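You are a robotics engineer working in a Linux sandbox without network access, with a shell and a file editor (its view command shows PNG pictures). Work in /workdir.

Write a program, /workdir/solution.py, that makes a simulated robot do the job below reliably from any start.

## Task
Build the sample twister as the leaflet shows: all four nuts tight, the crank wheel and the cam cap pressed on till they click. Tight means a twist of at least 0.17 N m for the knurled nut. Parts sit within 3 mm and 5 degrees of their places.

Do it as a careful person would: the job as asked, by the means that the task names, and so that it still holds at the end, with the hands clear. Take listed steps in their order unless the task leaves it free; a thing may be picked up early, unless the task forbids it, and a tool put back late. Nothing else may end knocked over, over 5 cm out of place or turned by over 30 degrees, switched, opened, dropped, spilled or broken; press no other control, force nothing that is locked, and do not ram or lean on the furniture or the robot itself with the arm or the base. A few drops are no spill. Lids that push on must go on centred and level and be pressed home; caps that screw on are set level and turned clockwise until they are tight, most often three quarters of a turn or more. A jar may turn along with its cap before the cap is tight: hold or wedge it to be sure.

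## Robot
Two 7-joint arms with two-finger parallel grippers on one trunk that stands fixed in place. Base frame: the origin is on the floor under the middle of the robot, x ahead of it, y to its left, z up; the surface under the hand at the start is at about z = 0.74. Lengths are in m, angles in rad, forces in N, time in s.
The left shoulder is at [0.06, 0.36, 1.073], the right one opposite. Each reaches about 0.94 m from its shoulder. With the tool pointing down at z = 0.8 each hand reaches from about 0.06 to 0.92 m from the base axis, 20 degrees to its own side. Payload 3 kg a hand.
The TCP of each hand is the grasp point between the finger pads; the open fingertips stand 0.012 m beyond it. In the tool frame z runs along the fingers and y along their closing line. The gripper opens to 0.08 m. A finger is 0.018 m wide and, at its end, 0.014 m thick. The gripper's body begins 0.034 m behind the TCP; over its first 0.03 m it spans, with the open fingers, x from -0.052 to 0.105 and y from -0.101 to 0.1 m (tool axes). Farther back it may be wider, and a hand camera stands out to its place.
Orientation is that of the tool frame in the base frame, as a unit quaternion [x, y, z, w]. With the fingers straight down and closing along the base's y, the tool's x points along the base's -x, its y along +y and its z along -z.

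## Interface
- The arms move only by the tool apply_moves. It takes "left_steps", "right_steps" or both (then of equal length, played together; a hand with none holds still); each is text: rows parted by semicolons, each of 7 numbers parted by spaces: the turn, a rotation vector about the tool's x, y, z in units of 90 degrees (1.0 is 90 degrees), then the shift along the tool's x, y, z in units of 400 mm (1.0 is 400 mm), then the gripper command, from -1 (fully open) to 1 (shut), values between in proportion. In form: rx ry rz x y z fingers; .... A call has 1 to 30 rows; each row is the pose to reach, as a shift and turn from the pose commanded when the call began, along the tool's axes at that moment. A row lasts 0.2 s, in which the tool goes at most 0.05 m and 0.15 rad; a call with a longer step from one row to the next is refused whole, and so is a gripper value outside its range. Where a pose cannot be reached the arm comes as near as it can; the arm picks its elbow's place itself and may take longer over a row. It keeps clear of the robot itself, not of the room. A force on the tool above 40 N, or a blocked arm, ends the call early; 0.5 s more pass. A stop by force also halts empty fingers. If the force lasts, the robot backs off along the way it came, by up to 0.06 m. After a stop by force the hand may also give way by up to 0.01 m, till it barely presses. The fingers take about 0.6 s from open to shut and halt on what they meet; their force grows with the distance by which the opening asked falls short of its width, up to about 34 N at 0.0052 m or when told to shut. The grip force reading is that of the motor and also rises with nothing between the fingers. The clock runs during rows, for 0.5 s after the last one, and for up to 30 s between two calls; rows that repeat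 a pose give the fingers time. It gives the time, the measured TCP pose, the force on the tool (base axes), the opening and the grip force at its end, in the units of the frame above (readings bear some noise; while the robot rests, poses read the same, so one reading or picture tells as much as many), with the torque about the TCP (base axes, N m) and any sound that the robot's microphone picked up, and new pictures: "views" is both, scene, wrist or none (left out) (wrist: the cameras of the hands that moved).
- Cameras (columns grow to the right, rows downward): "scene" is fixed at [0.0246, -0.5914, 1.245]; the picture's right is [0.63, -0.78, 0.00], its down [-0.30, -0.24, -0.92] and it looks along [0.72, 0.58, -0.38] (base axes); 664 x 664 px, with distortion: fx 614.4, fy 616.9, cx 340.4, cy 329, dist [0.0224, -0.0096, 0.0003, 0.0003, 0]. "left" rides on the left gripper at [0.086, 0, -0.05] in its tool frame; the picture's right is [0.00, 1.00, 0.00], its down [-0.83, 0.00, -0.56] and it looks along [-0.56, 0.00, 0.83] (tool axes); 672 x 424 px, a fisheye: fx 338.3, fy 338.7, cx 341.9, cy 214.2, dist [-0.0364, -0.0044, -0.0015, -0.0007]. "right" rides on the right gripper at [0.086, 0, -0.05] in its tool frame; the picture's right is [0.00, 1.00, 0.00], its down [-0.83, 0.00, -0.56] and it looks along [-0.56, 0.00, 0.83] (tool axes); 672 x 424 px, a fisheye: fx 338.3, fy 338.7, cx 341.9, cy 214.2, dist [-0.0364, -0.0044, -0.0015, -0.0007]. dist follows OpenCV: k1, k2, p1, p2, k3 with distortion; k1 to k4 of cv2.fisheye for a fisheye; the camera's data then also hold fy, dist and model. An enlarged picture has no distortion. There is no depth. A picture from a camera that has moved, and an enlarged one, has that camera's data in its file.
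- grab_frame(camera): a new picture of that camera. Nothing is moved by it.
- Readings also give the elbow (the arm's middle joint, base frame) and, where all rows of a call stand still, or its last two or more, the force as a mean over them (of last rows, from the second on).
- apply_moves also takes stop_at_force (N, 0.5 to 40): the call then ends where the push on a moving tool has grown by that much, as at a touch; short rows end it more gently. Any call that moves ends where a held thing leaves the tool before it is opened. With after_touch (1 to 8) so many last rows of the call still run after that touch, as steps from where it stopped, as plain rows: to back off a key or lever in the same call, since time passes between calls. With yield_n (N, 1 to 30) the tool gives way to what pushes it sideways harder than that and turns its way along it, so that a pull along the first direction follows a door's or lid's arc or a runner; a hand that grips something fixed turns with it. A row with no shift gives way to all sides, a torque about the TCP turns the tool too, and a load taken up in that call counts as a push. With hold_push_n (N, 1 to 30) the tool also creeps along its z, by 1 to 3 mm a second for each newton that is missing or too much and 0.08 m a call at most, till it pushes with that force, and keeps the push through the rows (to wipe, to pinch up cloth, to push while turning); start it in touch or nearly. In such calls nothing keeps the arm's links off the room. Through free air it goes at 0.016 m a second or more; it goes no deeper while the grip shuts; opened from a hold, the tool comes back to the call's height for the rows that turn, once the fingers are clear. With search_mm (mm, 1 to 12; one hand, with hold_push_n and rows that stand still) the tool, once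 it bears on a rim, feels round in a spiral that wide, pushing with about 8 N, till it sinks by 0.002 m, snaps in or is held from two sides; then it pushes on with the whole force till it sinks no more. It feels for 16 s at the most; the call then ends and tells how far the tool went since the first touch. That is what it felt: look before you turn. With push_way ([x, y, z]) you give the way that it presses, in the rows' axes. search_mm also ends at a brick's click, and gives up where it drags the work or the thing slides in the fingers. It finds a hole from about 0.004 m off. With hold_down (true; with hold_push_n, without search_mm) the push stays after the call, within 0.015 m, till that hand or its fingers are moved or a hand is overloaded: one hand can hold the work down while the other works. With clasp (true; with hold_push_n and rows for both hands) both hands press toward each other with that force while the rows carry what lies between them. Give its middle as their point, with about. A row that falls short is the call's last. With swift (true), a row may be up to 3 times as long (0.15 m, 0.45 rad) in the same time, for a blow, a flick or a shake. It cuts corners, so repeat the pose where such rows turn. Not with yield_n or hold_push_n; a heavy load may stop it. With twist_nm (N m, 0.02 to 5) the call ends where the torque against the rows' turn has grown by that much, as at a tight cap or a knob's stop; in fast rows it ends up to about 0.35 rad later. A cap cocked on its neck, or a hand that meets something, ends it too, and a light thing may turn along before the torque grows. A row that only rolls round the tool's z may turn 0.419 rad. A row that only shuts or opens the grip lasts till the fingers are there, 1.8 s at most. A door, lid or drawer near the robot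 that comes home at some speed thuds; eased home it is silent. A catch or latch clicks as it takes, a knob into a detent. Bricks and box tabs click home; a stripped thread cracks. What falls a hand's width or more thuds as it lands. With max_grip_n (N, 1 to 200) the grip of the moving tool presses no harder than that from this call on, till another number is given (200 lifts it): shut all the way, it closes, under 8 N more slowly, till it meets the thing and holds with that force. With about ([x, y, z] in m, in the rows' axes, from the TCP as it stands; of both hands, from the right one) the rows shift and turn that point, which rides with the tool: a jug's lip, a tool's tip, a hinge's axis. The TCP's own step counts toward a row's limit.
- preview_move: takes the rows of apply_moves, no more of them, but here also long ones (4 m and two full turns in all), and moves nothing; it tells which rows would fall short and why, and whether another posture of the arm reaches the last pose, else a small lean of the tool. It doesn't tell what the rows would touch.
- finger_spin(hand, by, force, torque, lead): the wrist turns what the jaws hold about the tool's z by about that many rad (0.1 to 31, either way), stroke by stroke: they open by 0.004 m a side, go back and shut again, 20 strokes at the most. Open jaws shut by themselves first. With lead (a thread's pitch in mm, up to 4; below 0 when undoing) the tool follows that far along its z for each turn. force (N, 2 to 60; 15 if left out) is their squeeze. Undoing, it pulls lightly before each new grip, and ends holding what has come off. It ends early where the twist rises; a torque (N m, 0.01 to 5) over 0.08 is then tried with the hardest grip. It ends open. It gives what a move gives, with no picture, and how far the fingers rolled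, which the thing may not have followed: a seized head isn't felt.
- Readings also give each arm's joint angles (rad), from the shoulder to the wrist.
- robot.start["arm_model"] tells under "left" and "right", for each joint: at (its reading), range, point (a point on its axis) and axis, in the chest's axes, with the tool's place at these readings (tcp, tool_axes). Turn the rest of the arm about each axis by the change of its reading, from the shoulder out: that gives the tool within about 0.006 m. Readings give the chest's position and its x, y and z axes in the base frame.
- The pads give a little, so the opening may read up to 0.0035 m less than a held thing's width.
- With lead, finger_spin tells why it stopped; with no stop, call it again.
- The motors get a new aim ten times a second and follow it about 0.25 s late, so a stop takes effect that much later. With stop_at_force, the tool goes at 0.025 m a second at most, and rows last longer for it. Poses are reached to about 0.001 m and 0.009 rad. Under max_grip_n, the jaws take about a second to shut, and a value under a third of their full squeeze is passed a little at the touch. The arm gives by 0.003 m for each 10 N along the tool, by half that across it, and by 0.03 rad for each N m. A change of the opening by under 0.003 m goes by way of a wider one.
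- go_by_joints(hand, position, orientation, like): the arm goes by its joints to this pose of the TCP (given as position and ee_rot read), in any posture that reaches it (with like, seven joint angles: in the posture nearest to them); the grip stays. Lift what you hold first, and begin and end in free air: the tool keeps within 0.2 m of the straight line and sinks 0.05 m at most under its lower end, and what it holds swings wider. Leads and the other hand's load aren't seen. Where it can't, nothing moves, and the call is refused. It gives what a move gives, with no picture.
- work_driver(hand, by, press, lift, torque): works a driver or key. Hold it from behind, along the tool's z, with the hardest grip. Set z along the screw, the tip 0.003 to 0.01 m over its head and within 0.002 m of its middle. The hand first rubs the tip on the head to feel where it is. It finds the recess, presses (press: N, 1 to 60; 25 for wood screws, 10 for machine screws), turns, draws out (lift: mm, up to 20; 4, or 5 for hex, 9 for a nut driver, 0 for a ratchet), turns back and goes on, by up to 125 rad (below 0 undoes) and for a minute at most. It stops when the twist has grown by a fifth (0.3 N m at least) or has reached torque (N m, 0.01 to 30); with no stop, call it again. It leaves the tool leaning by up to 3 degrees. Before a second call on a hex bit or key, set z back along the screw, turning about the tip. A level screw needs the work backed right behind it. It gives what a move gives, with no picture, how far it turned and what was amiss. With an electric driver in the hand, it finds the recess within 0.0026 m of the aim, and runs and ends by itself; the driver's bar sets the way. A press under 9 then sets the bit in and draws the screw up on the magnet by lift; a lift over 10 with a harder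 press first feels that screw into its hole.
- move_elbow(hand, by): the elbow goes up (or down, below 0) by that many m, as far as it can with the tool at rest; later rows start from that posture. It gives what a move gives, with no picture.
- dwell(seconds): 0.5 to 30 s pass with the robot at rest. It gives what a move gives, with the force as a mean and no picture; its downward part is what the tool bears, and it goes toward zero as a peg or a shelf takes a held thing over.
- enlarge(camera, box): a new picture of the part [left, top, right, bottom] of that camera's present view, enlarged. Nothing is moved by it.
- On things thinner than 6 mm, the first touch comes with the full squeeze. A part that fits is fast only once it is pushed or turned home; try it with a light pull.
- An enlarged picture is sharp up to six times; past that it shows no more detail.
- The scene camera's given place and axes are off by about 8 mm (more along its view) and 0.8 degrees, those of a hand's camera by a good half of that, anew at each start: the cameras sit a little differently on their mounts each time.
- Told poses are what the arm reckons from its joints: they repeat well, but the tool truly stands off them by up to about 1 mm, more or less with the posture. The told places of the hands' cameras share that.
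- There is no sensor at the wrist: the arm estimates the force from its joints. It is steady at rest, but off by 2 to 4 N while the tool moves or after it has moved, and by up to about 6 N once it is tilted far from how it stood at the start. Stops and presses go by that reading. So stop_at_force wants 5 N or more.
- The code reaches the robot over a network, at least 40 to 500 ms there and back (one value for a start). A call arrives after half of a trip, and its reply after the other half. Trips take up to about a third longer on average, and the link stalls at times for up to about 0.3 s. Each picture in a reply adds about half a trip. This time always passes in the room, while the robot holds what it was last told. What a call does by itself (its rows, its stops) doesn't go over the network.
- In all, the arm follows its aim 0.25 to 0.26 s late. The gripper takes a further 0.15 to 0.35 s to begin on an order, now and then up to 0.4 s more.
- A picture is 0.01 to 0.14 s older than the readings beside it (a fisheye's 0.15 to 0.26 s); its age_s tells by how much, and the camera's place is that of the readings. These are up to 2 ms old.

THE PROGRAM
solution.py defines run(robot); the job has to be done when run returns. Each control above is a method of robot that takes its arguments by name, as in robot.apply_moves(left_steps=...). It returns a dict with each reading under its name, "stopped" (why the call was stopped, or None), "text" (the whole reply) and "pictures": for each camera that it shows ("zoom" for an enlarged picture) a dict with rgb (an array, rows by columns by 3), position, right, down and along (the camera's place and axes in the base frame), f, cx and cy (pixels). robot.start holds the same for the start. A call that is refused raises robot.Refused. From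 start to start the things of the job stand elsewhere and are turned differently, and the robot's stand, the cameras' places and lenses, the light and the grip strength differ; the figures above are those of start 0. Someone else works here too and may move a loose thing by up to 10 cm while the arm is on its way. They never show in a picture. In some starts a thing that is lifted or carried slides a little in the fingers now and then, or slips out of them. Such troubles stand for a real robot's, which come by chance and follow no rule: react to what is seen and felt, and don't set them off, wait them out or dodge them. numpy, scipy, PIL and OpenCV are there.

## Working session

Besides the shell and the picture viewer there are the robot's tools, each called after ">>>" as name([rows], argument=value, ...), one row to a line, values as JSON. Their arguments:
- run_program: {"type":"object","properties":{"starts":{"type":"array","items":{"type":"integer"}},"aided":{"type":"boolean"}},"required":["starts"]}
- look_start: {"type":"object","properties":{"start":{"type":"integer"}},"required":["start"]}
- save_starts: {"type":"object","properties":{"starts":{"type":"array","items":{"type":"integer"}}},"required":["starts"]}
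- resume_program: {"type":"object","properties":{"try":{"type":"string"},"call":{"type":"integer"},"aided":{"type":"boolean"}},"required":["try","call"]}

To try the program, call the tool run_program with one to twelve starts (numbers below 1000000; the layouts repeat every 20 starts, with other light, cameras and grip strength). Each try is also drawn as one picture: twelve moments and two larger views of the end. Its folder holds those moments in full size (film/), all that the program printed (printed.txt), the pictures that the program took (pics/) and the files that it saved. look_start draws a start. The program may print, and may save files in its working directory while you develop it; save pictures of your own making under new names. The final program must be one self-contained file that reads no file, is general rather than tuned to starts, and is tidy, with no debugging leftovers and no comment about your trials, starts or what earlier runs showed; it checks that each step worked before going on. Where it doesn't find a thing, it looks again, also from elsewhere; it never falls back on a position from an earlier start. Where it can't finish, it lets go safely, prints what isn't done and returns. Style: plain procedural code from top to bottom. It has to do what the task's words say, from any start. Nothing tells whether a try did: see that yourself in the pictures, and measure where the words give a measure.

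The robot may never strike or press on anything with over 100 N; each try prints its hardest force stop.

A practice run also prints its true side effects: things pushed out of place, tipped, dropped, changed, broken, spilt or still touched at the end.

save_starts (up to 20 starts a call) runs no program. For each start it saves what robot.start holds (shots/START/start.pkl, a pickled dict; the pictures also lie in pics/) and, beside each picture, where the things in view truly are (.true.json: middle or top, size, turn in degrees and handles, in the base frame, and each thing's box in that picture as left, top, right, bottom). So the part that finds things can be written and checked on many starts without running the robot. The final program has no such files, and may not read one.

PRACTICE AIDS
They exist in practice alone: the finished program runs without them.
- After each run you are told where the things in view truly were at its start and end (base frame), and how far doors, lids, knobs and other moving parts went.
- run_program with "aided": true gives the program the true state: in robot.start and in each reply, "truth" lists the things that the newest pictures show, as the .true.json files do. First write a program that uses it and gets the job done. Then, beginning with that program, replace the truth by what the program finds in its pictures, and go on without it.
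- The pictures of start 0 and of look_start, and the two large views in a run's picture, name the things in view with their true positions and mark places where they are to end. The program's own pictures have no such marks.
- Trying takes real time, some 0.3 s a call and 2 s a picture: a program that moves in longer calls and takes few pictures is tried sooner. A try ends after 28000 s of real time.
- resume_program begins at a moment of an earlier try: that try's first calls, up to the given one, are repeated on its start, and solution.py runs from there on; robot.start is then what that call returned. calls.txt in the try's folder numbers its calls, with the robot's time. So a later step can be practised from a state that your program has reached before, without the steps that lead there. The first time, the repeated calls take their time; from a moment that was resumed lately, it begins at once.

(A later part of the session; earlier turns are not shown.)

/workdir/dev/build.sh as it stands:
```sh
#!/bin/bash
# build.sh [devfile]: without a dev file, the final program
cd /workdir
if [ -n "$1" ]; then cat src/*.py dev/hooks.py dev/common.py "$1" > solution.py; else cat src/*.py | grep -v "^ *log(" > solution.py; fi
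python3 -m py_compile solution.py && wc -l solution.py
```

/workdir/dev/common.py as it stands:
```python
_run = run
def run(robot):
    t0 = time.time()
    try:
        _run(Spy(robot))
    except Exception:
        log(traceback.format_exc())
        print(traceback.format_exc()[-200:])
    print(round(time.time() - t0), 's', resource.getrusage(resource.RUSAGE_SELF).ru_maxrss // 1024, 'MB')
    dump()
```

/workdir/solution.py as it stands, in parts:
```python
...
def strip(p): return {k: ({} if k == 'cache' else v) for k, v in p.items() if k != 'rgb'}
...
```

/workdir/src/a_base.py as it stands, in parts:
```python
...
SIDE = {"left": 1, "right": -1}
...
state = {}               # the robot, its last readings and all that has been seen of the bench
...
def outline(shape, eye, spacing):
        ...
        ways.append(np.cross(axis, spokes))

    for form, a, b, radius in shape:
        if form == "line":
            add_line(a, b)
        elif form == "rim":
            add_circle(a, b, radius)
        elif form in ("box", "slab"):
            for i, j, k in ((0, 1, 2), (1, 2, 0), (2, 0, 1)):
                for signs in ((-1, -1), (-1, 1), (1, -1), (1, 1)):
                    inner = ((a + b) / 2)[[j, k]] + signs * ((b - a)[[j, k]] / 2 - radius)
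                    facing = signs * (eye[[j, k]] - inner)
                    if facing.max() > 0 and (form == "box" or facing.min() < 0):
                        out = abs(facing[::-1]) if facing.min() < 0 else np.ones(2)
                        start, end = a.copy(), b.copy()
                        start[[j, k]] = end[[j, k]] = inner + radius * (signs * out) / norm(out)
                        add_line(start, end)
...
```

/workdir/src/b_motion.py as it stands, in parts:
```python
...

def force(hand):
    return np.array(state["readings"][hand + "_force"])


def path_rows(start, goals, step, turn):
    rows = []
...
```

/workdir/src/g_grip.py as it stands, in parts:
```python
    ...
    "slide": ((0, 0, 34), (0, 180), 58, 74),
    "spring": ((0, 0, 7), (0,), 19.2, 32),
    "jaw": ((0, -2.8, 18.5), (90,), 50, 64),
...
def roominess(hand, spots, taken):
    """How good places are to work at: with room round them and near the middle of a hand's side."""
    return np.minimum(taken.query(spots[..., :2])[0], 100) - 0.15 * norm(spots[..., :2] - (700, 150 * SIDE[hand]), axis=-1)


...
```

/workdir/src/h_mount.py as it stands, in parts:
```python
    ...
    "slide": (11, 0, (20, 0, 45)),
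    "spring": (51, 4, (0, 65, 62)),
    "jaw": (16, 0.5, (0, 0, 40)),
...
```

```bash
cd /workdir && cat src/c_vision.py
```

```text
# ---------------------------------------------------------------- pictures

CAMERA = pose((86, 0, -50), np.c_[Y, (-0.8275, 0, -0.5615), (-0.5615, 0, 0.8275)])   # in the tool frame


def project(lens, points):
    """Pixels of points that are given in the camera's frame."""
    if lens.get("model") == "fisheye":
        off_axis = np.hypot(points[..., 0], points[..., 1]) + 1e-9
        angle = np.arctan2(off_axis, points[..., 2])
        scale = angle * np.polyval([*lens["dist"][::-1], 1], angle ** 2) / off_axis
    else:
        scale = 1 / np.maximum(points[..., 2], 1e-3)
    return np.stack([lens["cx"] + lens["f"] * scale * points[..., 0],
                     lens["cy"] + lens.get("fy", lens["f"]) * scale * points[..., 1]], -1)


def take_picture(hand, centre=None, radius=None):
    """The whole view of a hand's camera, or an enlargement of the ball round centre."""
    if centre is None:
        picture = state["robot"].grab_frame(camera=hand)["pictures"][hand]
    else:
        lens = state["lens"][hand]
        point = carry_points(inv(tool(hand) @ CAMERA @ state["mount"][hand]), centre)
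        size = np.array(lens["rgb"].shape[1::-1])
        half = np.clip(lens["f"] * radius / norm(point), 56, size[1] / 2)
        middle = np.clip(project(lens, point), half, size - half)
        corners = [int(v) for v in (*(middle - half), *(middle + half))]
        picture = state["robot"].enlarge(camera=hand, box=corners)["pictures"]["zoom"]
    axes = Rotation.from_matrix(np.c_[picture["right"], picture["down"], picture["along"]]).as_matrix()
    return dict(picture, hand=hand, told=pose(np.array(picture["position"]) * 1000, axes),
                tool=tool(hand), opening=opening(hand), shift=np.zeros(3), cache={})


def camera_pose(picture):
    return pose(picture["shift"]) @ picture["told"] @ state["mount"][picture["hand"]]


def pixels_of(picture, points):
    return project(picture, carry_points(inv(camera_pose(picture)), points))


def sample(image, pixels):
    """Image values at pixels of shape (rows, columns, 2); zero outside of the image."""
    return cv2.remap(image, pixels.astype(np.float32), None, cv2.INTER_LINEAR)


def tints(picture):
    logs = np.log(cv2.GaussianBlur(picture["rgb"].astype(np.float32), (0, 0), 1.2) + 6)
    return np.dstack([logs[..., 0] - logs[..., 1], logs[..., 2] - logs[..., 1], logs[..., 1]])


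def shadow(picture, shape, T, grow):
    """The pixels that the solids of a shape cover."""
    covered = np.zeros(picture["rgb"].shape[:2], np.uint8)
    for solid in solids(shape):
        pixels = np.clip(pixels_of(picture, carry_points(T, corners([solid], grow))), -2e4, 2e4)
        cv2.fillConvexPoly(covered, cv2.convexHull(pixels.astype(np.int32)), 1)
    return covered > 0


def colour_mask(picture, colour, others=()):
    """Where a picture shows a colour, apart from the hand and from things that are known."""
    if "colours" not in picture["cache"]:
        red, blue, light = cv2.split(tints(picture) - state["white"][picture["hand"]])
        nearest = np.argmin([np.hypot(red - r, blue - b) for r, b in TINTS.values()], 0)
        masks = {name: nearest == i for i, name in enumerate(TINTS)}
        masks["dark"] = (masks["grey"] | (light < -0.9)) & (light < -0.25)
        free = ~shadow(picture, hand_shape(picture["opening"]), picture["tool"], 1)
        free[[0, -1]] = free[:, [0, -1]] = False
        picture["cache"]["colours"] = {name: mask & free for name, mask in masks.items()}
    mask = picture["cache"]["colours"][colour].astype(np.float32)
    for other in others:
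        body_is_background = LOOKS[other["kind"]][0] == "blue" and colour != "blue"
        mask[shadow(picture, SHAPES[other["kind"]][body_is_background:], other["pose"], 1.2)] = 0
    return mask


def disc(radius):
    return cv2.getStructuringElement(cv2.MORPH_ELLIPSE, (2 * max(1, round(radius)) + 1,) * 2)


def coil_gap(kind, scale):
    """Half the width, in pixels, of the gaps that are filled to make the spring look solid."""
    return round(2.2 * scale) if kind == "spring" else 0


def gradients(picture, blur, gap):
    """Slopes of the three colours along x and y, scaled so that 100 just stands out of the grain."""
    if (blur, gap) not in picture["cache"]:
        if gap:
            balanced = (tints(picture) - state["white"][picture["hand"]])[..., :2]
            unlike = np.maximum(norm(balanced - TINTS["grey"], axis=2), 0.05).astype(np.float32)
            image = np.dstack([100 * cv2.morphologyEx(unlike, cv2.MORPH_OPEN, disc(gap))] * 3)
        else:
            image = np.sqrt(picture["rgb"].astype(np.float32) + 4) * 16
        image = cv2.GaussianBlur(image, (0, 0), blur)
        gx, gy = (cv2.Sobel(image, cv2.CV_32F, *order) * blur / 8 for order in ((1, 0), (0, 1)))
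        grain = max(1.2, 2.5 * np.median(np.sqrt((gx ** 2 + gy ** 2).sum(2))))
        picture["cache"][blur, gap] = [np.clip(100 * g / grain, -3e4, 3e4).astype(np.int16) for g in (gx, gy)]
    return picture["cache"][blur, gap]


# ---------------------------------------------------------------- fitting shapes to edges
# A thing is a dict with its kind, its pose, and its slack: how far a fit may shift and turn it
# along the axes of the base frame or, while it is held, of the tool. It is astray while its pose
# is only a hint at where to look for it.

ON_BENCH = np.array([6, 6, 0.2, 0.1, 0.1, 6])
FREE = np.array([4, 4, 4, 4, 4, 4.0])


def new_thing(kind, T, slack=ON_BENCH):
    return {"kind": kind, "pose": T, "slack": slack, "fitted": False, "astray": False}


def visible_edges(thing, picture, others, spacing):
    """Edge points of a thing that the picture can show, with the edges' directions."""
    eye = camera_pose(picture)[:3, 3]
    own_eye = carry_points(inv(thing["pose"]), eye)
    points, ways = outline(SHAPES[thing["kind"]], own_eye, spacing)
    pixels = pixels_of(picture, carry_points(thing["pose"], points))
    inside = ((pixels > 6) & (pixels < np.array(picture["rgb"].shape[1::-1]) - 7)).all(1)
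    points, ways = points[inside], ways[inside]
    shown = ~hidden(SHAPES[thing["kind"]], points, own_eye)
    screens = [(SHAPES[o["kind"]], o["pose"], -0.3) for o in others if o is not thing]
    for shape, T, skin in screens + [(hand_shape(picture["opening"]), picture["tool"], -1.0)]:
        shown &= ~hidden(shape, carry_points(inv(T) @ thing["pose"], points), carry_points(inv(T), eye), skin)
    return points[shown], ways[shown]


def match_edges(thing, picture, others, reach):
    """Looks across each edge point, reach mm to either side, for the three clearest edges."""
    to_camera = inv(camera_pose(picture)) @ thing["pose"]
    points, ways = visible_edges(thing, picture, others, 1.5 if reach < 2 else 2.5)
    if len(points) < 5:
        return None
    seen = carry_points(to_camera, points)
    normals = np.cross(seen, ways @ to_camera[:3, :3].T)
    normals /= norm(normals, axis=1)[:, None] + 1e-9
    pixels = project(picture, seen)
    per_mm = (project(picture, seen + 0.1 * normals) - pixels) / 0.1
    scale = np.median(norm(per_mm, axis=1))
    reach = max(reach, 2.5 / scale)
    offsets = np.linspace(-reach, reach, 2 * int(np.clip(reach * scale, 5, 20)) + 1)
    across = (per_mm / (norm(per_mm, axis=1)[:, None] + 1e-9))[:, None, :]
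    spots = pixels[:, None] + offsets[:, None] * per_mm[:, None]
    gap = coil_gap(thing["kind"], scale)
    blur = max(1.2 if reach * scale < 16 else 2.5, 0.3 * gap)
    gx, gy = (sample(g, spots) / 100 for g in gradients(picture, blur, gap))
    slope = norm(gx * across[..., :1] + gy * across[..., 1:], axis=2)
    slant = norm(gy * across[..., :1] - gx * across[..., 1:], axis=2)
    before, here, after = slope[:, :-2], slope[:, 1:-1], slope[:, 2:]
    clear = (here >= after) & (here > before) & (here > 1) & (here > 1.7 * slant[:, 1:-1])
    between = 0.5 * (before - after) / np.minimum(before - 2 * here + after, -1e-6)
    found = offsets[1:-1] + np.clip(between, -0.5, 0.5) * (offsets[1] - offsets[0])
    strength = np.where(clear, np.sqrt(here), 0)
    best = np.argsort(-strength * np.exp(-(found / reach) ** 2), 1)[:, :3]
    own_normals = normals @ to_camera[:3, :3]
    return {"found": np.take_along_axis(found, best, 1), "strength": np.take_along_axis(strength, best, 1),
            "reach": reach, "scale": scale, "thing": thing, "picture": picture,
            "by_thing": np.c_[own_normals, np.radians(np.cross(points, own_normals))],
            "by_mount": -np.c_[normals, np.radians(np.cross(seen, normals))],
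            "by_shift": -normals @ camera_pose(picture)[:3, :3].T}


def edge_support(matches):
    """The share of a thing's edges that lie where they should, in the least supported direction."""
    if not matches:
        return 0.0
    hits = np.concatenate([((abs(m["found"]) < max(0.55, 1.2 / m["scale"])) & (m["strength"] > 0)).any(1)
                           for m in matches])
    if "held" in matches[0]["thing"]:
        return float(hits.sum() / (len(hits) + 2))
    weights = np.vstack([m["by_thing"][:, :2] for m in matches]) ** 2
    return float(min((hits @ weights / (weights.sum(0) + 2)).min(), hits.mean()))


def fit(things, pictures, others=(), reaches=(4, 2.5, 1.2, 0.7), wobble=0.0, calibrate=False):
    """Moves the things till their edges meet those in the pictures, and notes each one's support.

    Each picture may have been taken wobble mm from its told place. With calibrate the camera's
    seat on the hand is fitted too."""
    hand = pictures[0]["hand"]
    everything = list(things) + list(others)
    guesses = [inv(thing["pose"]) for thing in things]
    slack = np.concatenate([t["slack"] for t in things]
                           + [[wobble] * 3 * len(pictures), np.array([6, 6, 10, 0.6, 0.6, 0.6]) * calibrate])
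    axes = block_diag(*[t.get("held", t["pose"])[:3, :3] for t in things for _ in range(2)],
                      np.eye(3 * len(pictures) + 6))
    stiffness = axes.T @ np.diag(1 / (slack + 1e-4) ** 2) @ axes
    for reach in reaches:
        rows, matches = [], []
        for i, thing in enumerate(things):
            for j, picture in enumerate(pictures):
                match = match_edges(thing, picture, everything, reach)
                if match:
                    row = np.zeros((len(match["found"]), len(slack)))
                    row[:, 6 * i:6 * i + 6] = match["by_thing"]
                    row[:, 6 * len(things) + 3 * j:][:, :3] = match["by_shift"]
                    row[:, -6:] = match["by_mount"]
                    rows.append(row)
                    matches.append(match)
        if not matches:
            break
        J = np.vstack(rows)
        found, strength = (np.vstack([m[key] for m in matches]) for key in ("found", "strength"))
        spread = np.concatenate([np.full((len(m["found"]), 1), m["reach"]) for m in matches])
        moved = np.concatenate([to_vector(g @ t["pose"]) for g, t in zip(guesses, things)]
                               + [p["shift"] for p in pictures] + [to_vector(state["mount"][hand])])
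        moved[-6:] *= calibrate
        change = np.zeros(len(slack))
        for share in (1, 0.7, 0.5, 0.4, 0.3, 0.3, 0.25, 0.25):
            near = 1 / (1 + ((found - (J @ change)[:, None]) / (share * spread)) ** 2) ** 2
            weights = 4 * near * near * strength / ((near * strength).sum(1, keepdims=True) + 1e-9)
            change = np.linalg.solve((J.T * weights.sum(1)) @ J + stiffness,
                                     J.T @ (weights * found).sum(1) - stiffness @ moved)
        for i, thing in enumerate(things):
            thing["pose"] = thing["pose"] @ from_vector(change[6 * i:6 * i + 6])
        for j, picture in enumerate(pictures):
            picture["shift"] = picture["shift"] + change[6 * len(things) + 3 * j:][:3]
        if calibrate:
            state["mount"][hand] = state["mount"][hand] @ from_vector(change[-6:])
    for thing in things:
        matches = [match_edges(thing, picture, everything, 1.2) for picture in pictures]
        thing["support"] = edge_support([m for m in matches if m])


def colour_support(thing, picture, others=()):
    """The share of a thing's probe points that show its colour and that no other thing covers."""
    colour, probes, _ = LOOKS[thing["kind"]]
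    probes, eye = carry_points(thing["pose"], probes), camera_pose(picture)[:3, 3]
    shown = sample(colour_mask(picture, colour), pixels_of(picture, probes)[None])[0]
    for other in others:
        to_other = inv(other["pose"])
        shown *= ~hidden(SHAPES[other["kind"]], carry_points(to_other, probes), carry_points(to_other, eye), -1)
    return float(shown.mean())


# ---------------------------------------------------------------- finding parts in a picture

def edge_maps(picture, kind, scale, reach=1.2):
    """For eight directions: how clear an edge across it is within reach mm of each pixel, up to 255."""
    name = "edges", kind == "spring", reach
    if name not in picture["cache"]:
        gap = coil_gap(kind, scale)
        gx, gy = (g / np.float32(100) for g in gradients(picture, max(1.2, 0.3 * gap), gap))
        total = np.sqrt((gx ** 2 + gy ** 2).sum(2)) + 1e-6
        maps = []
        for angle in np.arange(8) * np.pi / 8:
            slope = norm(gx * np.float32(np.cos(angle)) + gy * np.float32(np.sin(angle)), axis=2)
            clear = (85 * np.clip(slope - 0.7, 0, 3) * (slope / total) ** 8).astype(np.uint8)
            maps.append(cv2.GaussianBlur(cv2.dilate(clear, disc(reach * scale)), (0, 0), 0.45 * reach * scale))
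        picture["cache"][name] = np.array(maps)
    return picture["cache"][name]


def edge_direction(run):
    return np.round(np.arctan2(run[..., 0], -run[..., 1]) / (np.pi / 8)).astype(int) % 8


def cells_of(picture, pixels):
    """The rows and columns of a picture that are nearest to the pixels."""
    cells = np.clip(np.round(pixels), 0, np.array(picture["rgb"].shape[1::-1]) - 1).astype(int)
    return cells[..., 1], cells[..., 0]


def edge_scores(kind, T, shifts, picture):
    """How well the edges of a part at pose T fit the picture after each of the shifts."""
    to_camera = inv(camera_pose(picture))
    centre = pose(shifts.mean(0)) @ T
    eye = carry_points(inv(centre), camera_pose(picture)[:3, 3])
    points, ways = outline(SHAPES[kind], eye, 10 if kind == "bed" else 4)
    shown = ~hidden(SHAPES[kind], points, eye)
    points, ways = points[shown], ways[shown]
    seen = carry_points(to_camera @ centre, points)
    run = project(picture, carry_points(to_camera @ centre, points + ways)) - project(picture, seen)
    maps = edge_maps(picture, kind, picture["f"] / norm(eye))
    pixels = project(picture, seen + ((shifts - shifts.mean(0)) @ to_camera[:3, :3].T)[:, None])
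    return maps[(edge_direction(run), *cells_of(picture, pixels))].mean(1) / 255


def upright(kind):
    return pose((0, 0, AXIS_HEIGHT.get(kind, 0)))


def guess_poses(kind, picture, centre, radius, count):
    """The likeliest poses of a part that stands upright on the bench."""
    colour, probes, period = LOOKS[kind]
    lie = upright(kind)
    mask = colour_mask(picture, colour)
    steps = np.arange(-radius, radius + 1, 2.5)
    grid = np.stack(np.meshgrid(centre[0] + steps, centre[1] + steps), -1).reshape(-1, 2)
    grid = np.c_[grid, bench_height(grid)]
    probes = carry_points(lie, probes)
    span = norm(probes[:, :2], axis=1).max()
    guesses = []
    for yaw in np.arange(0, max(period, 1), min(12, 190 / span)):
        turned = pose(turn=rot("z", yaw))
        spots, misses = grid, np.zeros(len(grid))
        for probe in carry_points(turned, probes):
            misses += 1 - mask[cells_of(picture, pixels_of(picture, spots + probe))]
            keep = misses <= 0.3 * len(probes)
            spots, misses = spots[keep], misses[keep]
        tiles = (spots[:, :2] // 70) @ (1, 1000)
        for tile in np.unique(tiles):
            shifts = spots[tiles == tile]
            scores = edge_scores(kind, turned @ lie, shifts, picture) - 0.3 * misses[tiles == tile] / len(probes)
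            for _ in range(3):
                best = scores.argmax()
                guesses.append((scores[best], pose(shifts[best]) @ turned @ lie))
                scores[norm(shifts - shifts[best], axis=1) < 12] = -1
    chosen = []
    for score, T in sorted(guesses, key=lambda guess: -guess[0]):
        if score > 0.15 and len(chosen) < count and not any(same_place(kind, T, c, 10, 25) for c in chosen):
            chosen.append(T)
    return chosen


def pose_error(kind, T, goal):
    """How far and by what angle a part is off a goal, apart from turns that do not change it."""
    change = inv(goal) @ T
    if kind in ROUND:
        cos = change[ROUND[kind], ROUND[kind]]
        cos = abs(cos) if kind == "spring" else cos
    else:
        change = max((change @ twin for twin in twins(kind)), key=np.trace)
        cos = np.trace(change) / 2 - 1
    return norm(change[:3, 3]), np.degrees(np.arccos(np.clip(cos, -1, 1)))


def same_place(kind, T, goal, distance, angle):
    off, turned = pose_error(kind, T, goal)
    return off < distance and turned < angle


def bench_height(points):
    """Height of the table or board under each point."""
    points = np.atleast_2d(points)[:, :2]
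    heights = np.full(len(points), TABLE)
    for board in state["boards"]:
        local = carry_points(inv(board["pose"]), np.c_[points, np.zeros(len(points))])
        heights[(abs(local[:, :2]) < board["half"]).all(1)] = TABLE + BOARD
    return heights
```

```bash
cd /workdir && cat src/d_find.py src/e_bed.py
```

```text
# ---------------------------------------------------------------- looking over the bench

CLEAR = TABLE + 140      # with the TCP this high, an empty hand clears all that is on the bench


def wrist_turn(hand, T):
    """A pose's yaw, counted from the middle of the range that the wrist can turn through."""
    return wrap(hand_yaw(T) + 65 * SIDE[hand])


def route(hand, here, goal, clear=CLEAR):
    """The way up, across above everything on the bench, and down to goal."""
    if norm(goal[:2, 3] - here[:2, 3]) < 15 and norm(to_vector(inv(here) @ goal)[3:]) < 8:
        return [goal]
    turn = wrist_turn(hand, goal) - wrist_turn(hand, here)
    up, over = (raised(T, max(0, clear - T[2, 3])) for T in (here, goal))
    midway = hand_pose((up + over)[:3, 3] / 2, hand_yaw(here) + turn / 2)
    while not within_reach(hand, midway) and midway[0, 3] > 600:
        midway[0, 3] -= 10
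    return [up, midway, over, goal]


def travel(hand, goal, rest=0, clear=CLEAR):
    return move(hand, *route(hand, tool(hand), goal, clear), rest=rest)


def rest_pose(hand):
    return hand_pose((560, 330 * SIDE[hand], TABLE + 320))


def take_turn(hand):
    """Sends the other hand out of the way."""
    other = HANDS[hand == "left"]
    if norm(tool(other)[:3, 3] - rest_pose(other)[:3, 3]) > 20:
        travel(other, rest_pose(other))


def view_pose(centre, distance, yaw=0, lean=0):
    """The tool pose from which the camera has centre in the middle of its view, as far as the wall allows."""
    turn = hand_pose((0, 0, 0), yaw, lean)
    return pose(np.minimum(centre - carry_points(turn @ CAMERA, (0, 0, distance)), (np.inf, 485, np.inf))) @ turn


def look_from(hand, T, centre=None, radius=None):
    take_turn(hand)
    travel(hand, T, rest=3)
    return take_picture(hand, centre, radius)


def bench_map(picture, image, height):
    """An image laid flat on a level plane, 2 mm a cell, and the places of its cells."""
    cells = np.stack(np.meshgrid(np.arange(500, 960, 2.0), np.arange(-560, 600, 2.0), [height]), -1)[:, :, 0]
    return sample(image, pixels_of(picture, cells)), cells


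def balance_white(picture):
    """The green bench top is the largest and least red thing in view, so it sets the colour cast."""
    flat, _ = bench_map(picture, tints(picture), TABLE)
    flat = flat[flat[..., 2] > 3.5]
    green = np.median(flat[flat[:, 0] < np.percentile(flat[:, 0], 45)], 0)
    state["white"][picture["hand"]] = green - np.float32((*TINTS["green"], 0))


def find_boards(overviews):
    """Each hand's overview shows the wooden board on its side."""
    state["boards"] = []
    for hand, picture in overviews.items():
        wood, cells = bench_map(picture, colour_mask(picture, "wood"), TABLE + BOARD)
        wood = (wood > 0.5) & (cells[..., 1] * SIDE[hand] > 0)
        wood = cv2.morphologyEx(wood.astype(np.uint8), cv2.MORPH_OPEN, np.ones((3, 3), np.uint8))
        count, labels, stats, _ = cv2.connectedComponentsWithStats(wood)
        if count > 1:
            largest = 1 + stats[1:, cv2.CC_STAT_AREA].argmax()
            middle, size, yaw = cv2.minAreaRect(cells[labels == largest][:, :2].astype(np.float32))
            state["boards"].append({"hand": hand, "pose": pose((*middle, TABLE + BOARD), rot("z", yaw)),
                                    "half": np.array(size) / 2 + 1})


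def survey_bench(x):
    overviews = {hand: look_from(hand, hand_pose((x, 220 * SIDE[hand], TABLE + 330))) for hand in HANDS}
    for picture in overviews.values():
        balance_white(picture)
    find_boards(overviews)
    return len(state["boards"]) == 2


def start_up(robot):
    state.clear()
    state.update(robot=robot, readings=dict(robot.start), heard="", things=[], boards=[], white={},
                 mount={hand: np.eye(4) for hand in HANDS}, fingers={hand: 80.0 for hand in HANDS},
                 gripped={hand: 0 for hand in HANDS},
                 lens={hand: robot.start["pictures"][hand] for hand in HANDS})


# ---------------------------------------------------------------- finding and following the parts

PARTS = {"right": ["block", "block", "shaft", "cover", "cover", "nut", "nut", "nut", "nut", "wheel"],
         "left": ["slide", "lever", "jaw", "cap", "spring"]}
ENOUGH = {"shaft": 0.3, "spring": 0.22, "jaw": 0.38}      # edge support that counts as seen, where it is not 0.45


def seen_well(thing):
    return thing["support"] > ENOUGH.get(thing["kind"], 0.45)


def detect(kind, picture, centre, radius, others, slack=ON_BENCH):
    """Upright parts of a kind that the picture shows round centre, the best seen first."""
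    found = []
    for T in guess_poses(kind, picture, centre, radius, 8):
        thing = new_thing(kind, T, slack)
        fit([thing], [picture], others)
        colour = colour_support(thing, picture, others)
        if seen_well(thing) and colour > 0.55:
            found.append((thing["support"] + 0.5 * colour, thing))
    chosen = []
    for _, thing in sorted(found, key=lambda entry: -entry[0]):
        if not any(overlap(thing, other) for other in chosen + list(others)):
            chosen.append(thing)
    return chosen


def inner_points(thing):
    """Points well inside of the solids of a thing, in the base frame."""
    return carry_points(thing["pose"], [a + share * (b - a) for _, a, b, _ in solids(SHAPES[thing["kind"]])
                                        for share in (0.25, 0.5, 0.75)])


def inside(shape, points, margin=0.0):
    """Which points lie in the solids of a shape, grown by margin."""
    within = np.zeros(len(points), bool)
    for form, a, b, radius in shape:
        if form in BOXES:
            within |= ((points > a - margin) & (points < b + margin)).all(1)
        elif form in RODS:
            height = norm(b - a)
            along = (points - a) @ (b - a) / height
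            within |= (abs(along - height / 2) < height / 2 + margin) & (
                norm(points - a - along[:, None] * (b - a) / height, axis=1) < radius + margin)
    return within


def overlap(one, other):
    return any(inside(SHAPES[a["kind"]], carry_points(inv(a["pose"]), inner_points(b))).mean() > 0.2
               for a, b in ((one, other), (other, one)))


def others_than(*things):
    return [other for other in state["things"] if not other["astray"] and not any(other is t for t in things)]


def loose_parts():
    return [thing for thing in others_than(state["bed"]) if not thing["fitted"]]


def survey_board(board, yaw):
    """Finds the parts on a board, and from five views of them the camera's seat on the hand."""
    hand, centre = board["hand"], board["pose"][:3, 3] + 10 * Z
    views = [(290, yaw, -10), (270, 60 * SIDE[hand], 0), (270, -60 * SIDE[hand], 0)]
    pictures = [look_from(hand, view_pose(centre, *view), centre, 180) for view in views]
    parts = []
    for kind in dict.fromkeys(PARTS[hand]):
        if kind not in AXIS_HEIGHT:
            found = detect(kind, pictures[0], centre, 160, parts, ON_BENCH + (0, 0, 8, 0, 0, 0))
            parts += found[:PARTS[hand].count(kind)]
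    for part in parts:
        eye, place = camera_pose(pictures[0])[:3, 3], part["pose"][:3, 3]
        place = eye + (place - eye) * (TABLE + BOARD - eye[2]) / (place[2] - eye[2])
        place[2] = bench_height(place)[0]
        part.update(pose=pose(place, rot("z", yaw_of(part["pose"]))), slack=ON_BENCH * (3, 3, 1, 1, 1, 1))
    if len(parts) < 3:
        return False
    fit(parts, pictures, reaches=(12, 10, 8, 6, 4, 2.5, 1.2, 0.7), wobble=0.3, calibrate=True)
    parts = [dict(part, slack=ON_BENCH) for part in parts if seen_well(part)]
    if len(parts) < 3:
        state["mount"][hand] = np.eye(4)
        return False
    middle = np.mean([part["pose"][:3, 3] for part in parts], 0) * (0, 1, 1) + (min(centre[0], 740), 0, 10)
    near = [look_from(hand, view_pose(middle, 175, turn), middle, 110) for turn in (-90 * SIDE[hand], 0)]
    fit(parts, pictures + near, wobble=0.3, calibrate=True)
    for picture in pictures:
        for kind in dict.fromkeys(PARTS[hand]):
            missing = PARTS[hand].count(kind) - sum(part["kind"] == kind for part in parts)
            if missing:
                parts += detect(kind, picture, centre, 170, parts)[:missing]
    for kind in PARTS[hand]:
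        if sum(part["kind"] == kind for part in parts) < PARTS[hand].count(kind):
            parts.append(dict(new_thing(kind, board["pose"]), astray=True))
    state["things"] += parts
    return True


def follow(thing, picture, others, radius, riders=()):
    """Fits a thing to a picture that should show it. False if it is not within radius of its place."""
    trial = dict(thing)
    fit([trial], [picture], [*others, *riders])
    if trial["support"] < 0.6 or norm(trial["pose"][:3, 3] - thing["pose"][:3, 3]) > 3:
        found = detect(thing["kind"], picture, thing["pose"][:3, 3], radius, others)
        trial = max([trial] + found[:1], key=lambda t: t["support"])
    if seen_well(trial):
        thing.update(pose=trial["pose"], support=trial["support"])
    return seen_well(trial)


@cache
def own_surface(kind):
    return np.vstack([outline(SHAPES[kind], 1e4 * way, 3)[0] for way in (Z, (X + Y) / 2)])


def surface_points(thing):
    return np.vstack([carry_points(thing["pose"], own_surface(thing["kind"])), inner_points(thing)])


def collides(T, width, things, margin=1.0):
    """Whether the hand at pose T, with its fingers open to width, would touch a thing or the bench."""
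    shape = gripper_shape(width)
    tips = carry_points(T, corners(shape))
    if (tips[:, 2] < bench_height(tips) + margin).any():
        return True
    near = [thing for thing in things if norm(thing["pose"][:2, 3] - T[:2, 3]) < 320]
    return any(inside(shape, carry_points(inv(T), surface_points(thing)), margin).any()
               or inside(SHAPES[thing["kind"]], carry_points(inv(thing["pose"]), tips), margin).any()
               for thing in near)


# ---------------------------------------------------------------- step 1: the bed

# Where the hands can hold the bed: by the front rail, the abutment, the end rail or a stud.
BED_HOLDS = ([("left", hand_pose((-66, -44.5, 30), yaw), 30) for yaw in (0, 180)]
             + [("left", hand_pose((-11.5, 0, 36), 0), 46)]
             + [("left", hand_pose((-134, -20, 30 + lean / 10), 90, lean), 30) for lean in (0, 12, 24)]
             + [("right", hand_pose((125, -30, 72), yaw), 30) for yaw in (0, 180)]
             + [("right", hand_pose((125, -30, 72), 90, lean), 30) for lean in (12, 24)])
BED_DRAG = 95.0          # the mean distance of the bed's friction from its middle


def bed_riders():
    return [thing for thing in state["things"] if thing["fitted"]]


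def put_bed(T):
    """Notes a new pose of the bed and of all that is fitted to it."""
    change = T @ inv(state["bed"]["pose"])
    for thing in [state["bed"]] + bed_riders():
        thing["pose"] = change @ thing["pose"]


def locate_bed(hand):
    """Measures the bed's pose. Where it is not in its last place, looks for it from all sides."""
    bed = state["bed"]
    for shift, yaw in ((0, 0), (0, 55), (0, -55), (130, 0), (-130, 0), (130, -55), (-130, 55)):
        centre = bed["pose"][:3, 3] + (0, shift, 20)
        view = view_pose(np.minimum(centre, (770, 900, 900)), 290, yaw, -10)
        picture = look_from(hand, view, centre, 190)
        trial = dict(bed, slack=ON_BENCH)
        if follow(trial, picture, others_than(bed, *bed_riders()), 130, bed_riders()):
            put_bed(trial["pose"])
            return
    raise Stuck("the bed is not to be seen")


def obstacle_points(things):
    """Points on the boards' edges and on the things."""
    side = np.c_[np.linspace(-1, 1, 60), np.ones(60), np.zeros(60)]
    square = np.vstack([side @ rot("z", yaw) for yaw in (0, 90, 180, 270)])
    edges = [carry_points(board["pose"], square * (*board["half"], 0)) for board in state["boards"]]
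    return np.vstack(edges + [surface_points(thing)[::3] for thing in things])


def bed_miss(T):
    """How far the bed's ends are from their places. It belongs across the bench between the boards,
    with its tall studs near the front, out of the way of the hand that fetches the blocks."""
    middle = np.mean([b["pose"][1, 3] - SIDE[b["hand"]] * b["half"].min() for b in state["boards"]])
    off = carry_points(T, [(-95, 0, 0), (95, 0, 0)])[:, :2] - [(665, middle + 100), (643, middle - 90)]
    return np.hypot(np.maximum(off[:, 0], -1.5 * off[:, 0]), 0.5 * off[:, 1]).sum()


def plan_drag():
    """The straight pull on one of the bed's holds that takes it nearest to its place, as bed poses."""
    start, obstacles = state["bed"]["pose"], obstacle_points(others_than(state["bed"]))

    def room(T):
        return (abs(carry_points(inv(T), obstacles)[:, :2]) - (145, 52)).max(1).min()

    best, least, least_room = None, bed_miss(start) - 8, min(8, room(start))
    for hand, hold, width in BED_HOLDS:
        if abs(wrap(hand_yaw(start @ hold) + 30 * SIDE[hand])) > 115:
            continue
        if collides(start @ hold, width, others_than(state["bed"])):
            continue
        homeward = (shoulder(hand) - (start @ hold)[:3, 3]) * (1, 1, 0)
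        for heading in range(-42, 43, 6):
            step, path = 6 * rot("z", heading) @ homeward / norm(homeward), [start]
            by_friction = abs(step @ (start @ hold)[:3, 1]) < 3.5
            while (len(path) < (9 if by_friction else 36) and within_reach(hand, path[-1] @ hold)
                   and room(path[-1]) >= least_room):
                if bed_miss(path[-1]) < least - 1:
                    best, least = (hand, hold, width, list(path)), bed_miss(path[-1])
                grip = (path[-1] @ hold)[:3, 3]
                arm = (grip - path[-1][:3, 3]) * (1, 1, 0)
                turn = np.degrees(np.cross(arm, step)[2] / (BED_DRAG ** 2 + arm @ arm))
                path.append(pose(grip + step, rot("z", turn)) @ pose(-grip) @ path[-1])
    return best


def draw_bed_near():
    """Slides the bed, which is too heavy to lift, to where both hands can work on it."""
    hand = "left"
    for _ in range(12):
        locate_bed(hand)
        plan = plan_drag() if bed_miss(state["bed"]["pose"]) > 28 else None
        if plan is None:
            break
        hand, hold, width, path = plan
        take_turn(hand)
        set_fingers(hand, width)
        travel(hand, raised(path[0] @ hold, 35))
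        if not move(hand, path[0] @ hold, step=5, stop_at_force=8) and set_fingers(hand, 0) > 2:
            rise = 2 * (hand == "right")
            if not move(hand, *[raised(T @ hold, rise) for T in path[1:]]):
                ease_off(hand, raised(path[-1] @ hold, rise))
            put_bed(min(path, key=lambda T: norm((T @ hold - tool(hand))[:2, 3])))
        set_fingers(hand, width)
        move(hand, raised(tool(hand), 35))
    if bed_miss(state["bed"]["pose"]) > 90:
        raise Stuck("the bed could not be drawn within reach")
```

```bash
cd /workdir && cat src/f_lost.py
```

```text
# ---------------------------------------------------------------- finding a part that lies anyhow

REGIONS = [(x, y) for x in (660, 850) for y in (-460, -270, -80, 110, 300, 490)]
FROM_FRONT, FROM_BEHIND = (70, 0, -70), (110, 170, 228)      # the right hand's yaws for three views
FLIPS = [rot("x", roll) for roll in (0, 90, 180, 270)] + [rot("y", 180), rot("z", 180)]


def on_bench(points, margin=0):
    """Which points lie over the free bench top, short of the leaflet and the wall."""
    x, y = points[..., 0], points[..., 1]
    return (x > 545 + margin) & (x < np.where(y > 170, 930, 1040) - margin) & (abs(y - 35) < 595 - margin)


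def lookalikes(kind, things):
    """The things that may show the colour of a kind of part."""
    showing = {"brass": ("nut", "jaw", "shaft"), "red": ("wheel",), "blue": ("bed", "slide")}
    return [thing for thing in things if thing["kind"] in showing.get(LOOKS[kind][0], SHAPES)]


def stray_spots(kind, pictures, centre, others):
    """The places round centre that show a part's colour from all sides, though nothing known is there."""
    steps = np.arange(-140, 141, 4.0)
    cells = np.stack(np.meshgrid(centre[0] + steps, centre[1] + steps, TABLE + np.arange(5, 110, 4.0)), -1)
    coloured, stray = 0, 0
    for picture in pictures:
        where, eye = cells_of(picture, pixels_of(picture, cells)), camera_pose(picture)[:3, 3]
        behind = eye + (cells - eye) * (eye[2] - TABLE) / (eye[2] - cells[..., 2:])
        coloured += colour_mask(picture, LOOKS[kind][0])[where]
        stray += colour_mask(picture, LOOKS[kind][0], lookalikes(kind, others))[where] * on_bench(behind)
    over_bed = (abs(carry_points(inv(state["bed"]["pose"]), cells)[..., :2]) < (170, 70)).all(-1)
    votes = stray * (coloured / 3) ** 6 * (coloured > 1) * (over_bed | (cells[..., 2] < TABLE + 55))
    spots = []
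    for _ in range(3):
        density = gaussian_filter(votes, radius_of(kind) / 10)
        spot = cells[np.unravel_index(density.argmax(), density.shape)]
        for _ in range(4):
            near = norm(cells - spot, axis=-1) < radius_of(kind) + 6
            spot = (votes[near] @ cells[near] + 1e-6 * spot) / (votes[near].sum() + 1e-6)
        if votes[near].sum() > 15:
            spots.append(spot)
        votes[near] = 0
    return spots


@cache
def edge_templates(kind):
    """Lines of sight all round a part, and for each 50 edge points that it shows, with their directions."""
    height = np.linspace(-0.997, 0.997, 300)
    angle = np.arange(300) * np.pi * (3 - np.sqrt(5))
    sights = np.c_[np.sqrt(1 - height ** 2)[:, None] * np.c_[np.cos(angle), np.sin(angle)], height]
    templates = []
    for eye in middle_of(kind) + 230 * sights:
        points, ways = outline(SHAPES[kind], eye, 1.5)
        shown = np.flatnonzero(~hidden(SHAPES[kind], points, eye))
        templates.append(np.c_[points - middle_of(kind), ways][shown[np.linspace(0, len(shown) - 1, 50).astype(int)]])
    return sights, np.array(templates, np.float32)


def score_maps(kind, picture, spot, reach, others):
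    """What an edge point earns at each pixel, by its direction: much on an edge, little on the bench."""
    def distance_from(mask):
        return cv2.distanceTransform((mask == 0).astype(np.uint8), cv2.DIST_L2, 3) / scale

    scale = picture["f"] / norm(camera_pose(picture)[:3, 3] - spot)
    near_colour = distance_from(colour_mask(picture, LOOKS[kind][0], lookalikes(kind, others))) < 3
    bench = colour_mask(picture, "green") + colour_mask(picture, "wood")
    bench += colour_mask(picture, "blue") * (kind != "slide")
    penalty = np.clip(distance_from(bench == 0) - 1, 0, 8) / 8
    edges = edge_maps(picture, kind, scale, reach)
    return np.array([(m * np.where(near_colour, 0.4, 0.15) - 100 * penalty).astype(np.int8) for m in edges])


def pose_scores(kind, turns, places, pictures, maps):
    """How well a part fits the pictures with its middle at each of the places, turned by turns."""
    sights, templates = edge_templates(kind)
    scores = np.zeros(len(places))
    for picture, earned in zip(pictures, maps):
        camera = camera_pose(picture)
        template = templates[(np.einsum("nij,ni->nj", turns, camera[:3, 3] - places) @ sights.T).argmax(1)]
        to_camera = turns.transpose(0, 2, 1) @ camera[:3, :3]
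        seen = template[..., :3] @ to_camera + carry_points(inv(camera), places)[:, None]
        pixels = project(picture, seen)
        run = project(picture, seen + template[..., 3:] @ to_camera) - pixels
        scores += earned[(edge_direction(run), *cells_of(picture, pixels))].mean(1) / 100 / len(pictures)
    lowest = (turns[:, 2] @ (corners(SHAPES[kind]) - middle_of(kind)).T).min(1) + places[:, 2]
    return scores - np.maximum(TABLE - 2 - lowest, 0) / 20


def likely_poses(kind, pictures, spot, others):
    """Poses round a spot that fit the pictures well: random ones, bettered by ever smaller changes."""
    random = np.random.default_rng(0)
    radius = radius_of(kind)
    turns = Rotation.random(4000, random_state=0).as_matrix()
    places = spot + random.normal(size=(len(turns), 3)) * (1 + radius / 12)
    for reach, count in ((3, 240), (3, 80), (1.2, 50)):
        maps = [score_maps(kind, picture, spot, reach, others) for picture in pictures]
        scores = np.concatenate([pose_scores(kind, turns[i:i + 1000], places[i:i + 1000], pictures, maps)
                                 for i in range(0, len(turns), 1000)])
        kept = np.argsort(-scores)[:count]
        turns, places, scores = turns[kept], places[kept], scores[kept]
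        for size in np.geomspace(1.5, 0.3, 60) * reach:
            new_turns = Rotation.from_rotvec(random.normal(size=(count, 3)) * size / radius).as_matrix() @ turns
            new_places = places + random.normal(size=(count, 3)) * size * 0.6
            new_scores = pose_scores(kind, new_turns, new_places, pictures, maps)
            better = new_scores > scores
            turns[better], places[better], scores[better] = new_turns[better], new_places[better], new_scores[better]
        if count > 50:
            turns, places = np.vstack([turns @ flip for flip in FLIPS]), np.vstack([places] * len(FLIPS))
    chosen = []
    for i in np.argsort(-scores):
        T = pose(places[i], turns[i]) @ pose(-middle_of(kind))
        if len(chosen) < 8 and not any(same_place(kind, T, c, 4, 15) for c in chosen):
            chosen.append(T)
    return chosen


def misfit(thing, picture, others):
    """The share of the stray colour round a thing that the thing does not account for."""
    stray = colour_mask(picture, LOOKS[thing["kind"]][0], lookalikes(thing["kind"], others))
    own, around = (shadow(picture, SHAPES[thing["kind"]], thing["pose"], grow) for grow in (0.7, 6))
    return 1 - stray[own].sum() / (stray[around].sum() + 1)


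def resting(T, kind):
    """A part's pose, shifted so that it rests on the origin."""
    middle = carry_points(T, middle_of(kind))
    return pose((-middle[0], -middle[1], -carry_points(T, corners(SHAPES[kind]))[:, 2].min())) @ T


def lying_flat(kind, T):
    """The nearest pose in which a part lies flat on the bench."""
    axis = T[:3, abs(T[2, :3]).argmax()]
    wanted = Z * np.sign(axis[2])
    if kind in ROUND and abs(T[2, ROUND[kind]]) < 0.5:
        axis = T[:3, ROUND[kind]]
        wanted = axis * (1, 1, 0)
    turn = Rotation.align_vectors([wanted], [axis])[0].as_matrix()
    middle = carry_points(T, middle_of(kind))
    return pose((*middle[:2], bench_height(middle)[0])) @ resting(pose(turn=turn) @ T, kind)


def measure_lie(kind, pictures, spot, others):
    """The best fit of a part at a spot, whichever way up it lies, with a liking for flat lies; or None."""
    alike = [other for other in others if LOOKS[other["kind"]][0] == LOOKS[kind][0]]
    trials, best = [new_thing(kind, T, FREE) for T in likely_poses(kind, pictures, spot, others)], None
    for _ in range(3):
        for thing in trials:
            fit([thing], pictures, others, reaches=(2.5, 1.2, 0.7), wobble=0.2)
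            thing["merit"] = (thing["support"] * (1 if thing["slack"] is FREE else 1.1)
                              - np.mean([misfit(thing, picture, others) for picture in pictures]))
            if not (best and best["merit"] > thing["merit"] or any(overlap(thing, other) for other in alike)):
                best = thing
        flipped = [best["pose"] @ pose(middle_of(kind), flip) @ pose(-middle_of(kind)) for flip in FLIPS if best]
        trials = [new_thing(kind, T, FREE) for T in flipped] + [new_thing(kind, lying_flat(kind, T)) for T in flipped]
    return best


def three_views(spot, distance, radius, yaws):
    hand = "left" if spot[1] > 20 else "right"
    yaws = sorted((-SIDE[hand] * yaw for yaw in yaws), key=lambda yaw: yaw * wrap(yaws[1] - hand_yaw(tool(hand))))
    return [look_from(hand, view_pose(spot, distance, yaw), spot, radius) for yaw in yaws]


def inspect(part, spot, yaws=FROM_FRONT):
    """Measures a part at a spot from three sides. False if it is not there."""
    kind, others = part["kind"], others_than(part)
    pictures = three_views(spot, 232, radius_of(kind) + 25, yaws)
    found = measure_lie(kind, pictures, spot, others)
    log('inspect', kind, spot, found and (brief(found), round(float(found["merit"]), 2), found["pose"][2, :3]))
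    if found is None or found["merit"] < ENOUGH.get(kind, 0.45):
        return False
    part.update(pose=found["pose"], support=found["support"], astray=False)
    return True


def review(pictures, centre):
    """Follows the loose parts round centre, which may have been knocked. Gives those that have gone."""
    near = [thing for thing in loose_parts() if norm((thing["pose"][:3, 3] - centre)[:2]) < 130]
    for thing in near:
        trial = dict(thing, slack=ON_BENCH)
        fit([trial], pictures, others_than(thing), wobble=0.2)
        log('review', brief(thing), brief(trial)) if trial['support'] < 0.55 else 0
        thing.update({"pose": trial["pose"]} if seen_well(trial) else {"astray": True})
    return [thing for thing in near if thing["astray"]]


def find_part(part):
    """Looks for a part round its last place, and then all over the bench."""
    hint = part["pose"][:3, 3]
    regions = sorted(REGIONS, key=lambda region: norm(region - hint[:2]))
    areas = [(hint, FROM_FRONT), (hint, FROM_BEHIND)] + [(region, FROM_FRONT) for region in regions]
    part["astray"] = True
    for centre, yaws in areas + areas:
        centre = np.array([np.clip(centre[0], 620, 850), centre[1], TABLE + 20])
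        pictures = three_views(centre, 290, 175, yaws)
        sought = sorted([part] + review(pictures, centre), key=lambda thing: -radius_of(thing["kind"]))
        for thing in sought + sought[:-1]:
            for spot in stray_spots(thing["kind"], pictures, centre, others_than()) if thing["astray"] else ():
                if inspect(thing, spot, yaws):
                    break
        if not part["astray"]:
            return
    raise Stuck(f"a {part['kind']} is not to be found")


def recover(part):
    """Opens the hand that has lost a part, and finds the part again."""
    for hand in HANDS:
        if state["gripped"][hand]:
            part["pose"] = tool(hand)
        if state["fingers"][hand] == 0:
            set_fingers(hand, opening(hand) + 10 * (opening(hand) > 2))
    part.pop("held", None)
    find_part(part)
```

```bash
cd /workdir && python3 - <<'E'
import re
p='src/g_grip.py'; s=open(p).read()
s=s.replace('"spring": ((0, 0, 7), (0,), 19.2, 32)','"spring": ((0, 0, 8.5), (0,), 19.2, 32)')
open(p,'w').write(s)
p='src/h_mount.py'; s=open(p).read()
s=s.replace('"spring": (51, 4, (0, 65, 62))','"spring": (51, 3.5, (0, 65, 62))')
open(p,'w').write(s)
# normalise the joins between the files
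import glob
fs=sorted(glob.glob('src/*.py'))
for i,f in enumerate(fs):
    s=open(f).read().strip('\n')+'\n'
    if i<len(fs)-1: s+='\n\n'
    open(f,'w').write(s)
E
dev/build.sh; awk 'length>120{print FILENAME": "FNR": "length}' solution.py; python3 -m pyflakes solution.py 2>&1 | head; python3 -m pycodestyle --max-line-length=120 solution.py 2>&1 | head; grep -n "log(\|brief" solution.py
python3 - <<'E'
import ast,re,collections
src=open('/workdir/solution.py').read()
t=ast.parse(src)
names=collections.Counter(n.id for n in ast.walk(t) if isinstance(n,ast.Name) and isinstance(n.ctx,ast.Load))
for n in t.body:
    if isinstance(n,(ast.FunctionDef,ast.ClassDef)) and not names[n.name]: print('unused',n.name)
    if isinstance(n,ast.Assign):
        for x in ast.walk(n.targets[0]):
            if isinstance(x,ast.Name) and not names[x.id]: print('unused',x.id)
    if isinstance(n,(ast.Import,ast.ImportFrom)):
        for a in n.names:
            if not names[a.asname or a.name]: print('unused import',a.name)
for f in ast.walk(t):
    if isinstance(f,ast.FunctionDef):
        loads={n.id for n in ast.walk(f) if isinstance(n,ast.Name) and isinstance(n.ctx,ast.Load)}
        stores={n.id for n in ast.walk(f) if isinstance(n,ast.Name) and isinstance(n.ctx,ast.Store)}|{a.arg for a in f.args.args}
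        if stores-loads-{'_'}: print(f.name,stores-loads-{'_'})
E
```

```text
1889 solution.py
solution.py: 1471: 123
python3.13: No module named pyflakes
python3.13: No module named pycodestyle
188:# Log(red / green) and log(blue / green) of the materials, in a picture that is balanced for white.
474:    logs = np.log(cv2.GaussianBlur(picture["rgb"].astype(np.float32), (0, 0), 1.2) + 6)
unused force
outline {'i'}
```

```bash
cd /workdir && python3 - <<'E'
p='src/b_motion.py'; s=open(p).read()
s=s.replace('''def force(hand):
    return np.array(state["readings"][hand + "_force"])


''','')
open(p,'w').write(s)
p='src/a_base.py'; s=open(p).read()
s=s.replace("for i, j, k in ((0, 1, 2), (1, 2, 0), (2, 0, 1)):","for j, k in ((1, 2), (2, 0), (0, 1)):")
open(p,'w').write(s)
p='src/g_grip.py'; s=open(p).read()
s=s.replace('''    return np.minimum(taken.query(spots[..., :2])[0], 100) - 0.15 * norm(spots[..., :2] - (700, 150 * SIDE[hand]), axis=-1)
''','''    spots = spots[..., :2]
    return np.minimum(taken.query(spots)[0], 100) - 0.15 * norm(spots - (700, 150 * SIDE[hand]), axis=-1)
''')
open(p,'w').write(s)
E
grep -n "force(" dev/hooks.py dev/common.py dev/plain.py dev/lab.py; dev/build.sh; awk 'length>120{print FILENAME": "FNR": "length}' solution.py; ls runs | tail -12; ls runs/023_start118; cat dev/plain.py
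```

```text
1886 solution.py
022_start109
022_start110
022_start114
022_start115
023_start116
023_start117
023_start118
023_start119
023_start121
023_start123
023_start124
023_start127
calls.txt
film
film.png
log.txt
pics
printed.txt
shot0.png
shot1.png
shot10.png
shot11.png
shot12.png
shot13.png
shot14.png
shot15.png
shot16.png
shot17.png
shot18.png
shot19.png
shot2.png
shot20.png
shot21.png
shot22.png
shot23.png
shot24.png
shot25.png
shot26.png
shot27.png
shot28.png
shot29.png
shot3.png
shot30.png
shot31.png
shot32.png
shot33.png
shot34.png
shot35.png
shot36.png
shot37.png
shot38.png
shot39.png
shot4.png
shot40.png
shot41.png
shot42.png
shot43.png
shot44.png
shot45.png
shot46.png
shot47.png
shot48.png
shot49.png
shot5.png
shot50.png
shot51.png
shot52.png
shot53.png
shot54.png
shot55.png
shot56.png
shot57.png
shot58.png
shot59.png
shot6.png
shot60.png
shot61.png
shot62.png
shot63.png
shot64.png
shot65.png
shot66.png
shot67.png
shot68.png
shot69.png
shot7.png
shot70.png
shot71.png
shot72.png
shot73.png
shot74.png
shot75.png
shot76.png
shot77.png
shot78.png
shot79.png
shot8.png
shot80.png
shot81.png
shot9.png
shots.pkl
solution.py
```

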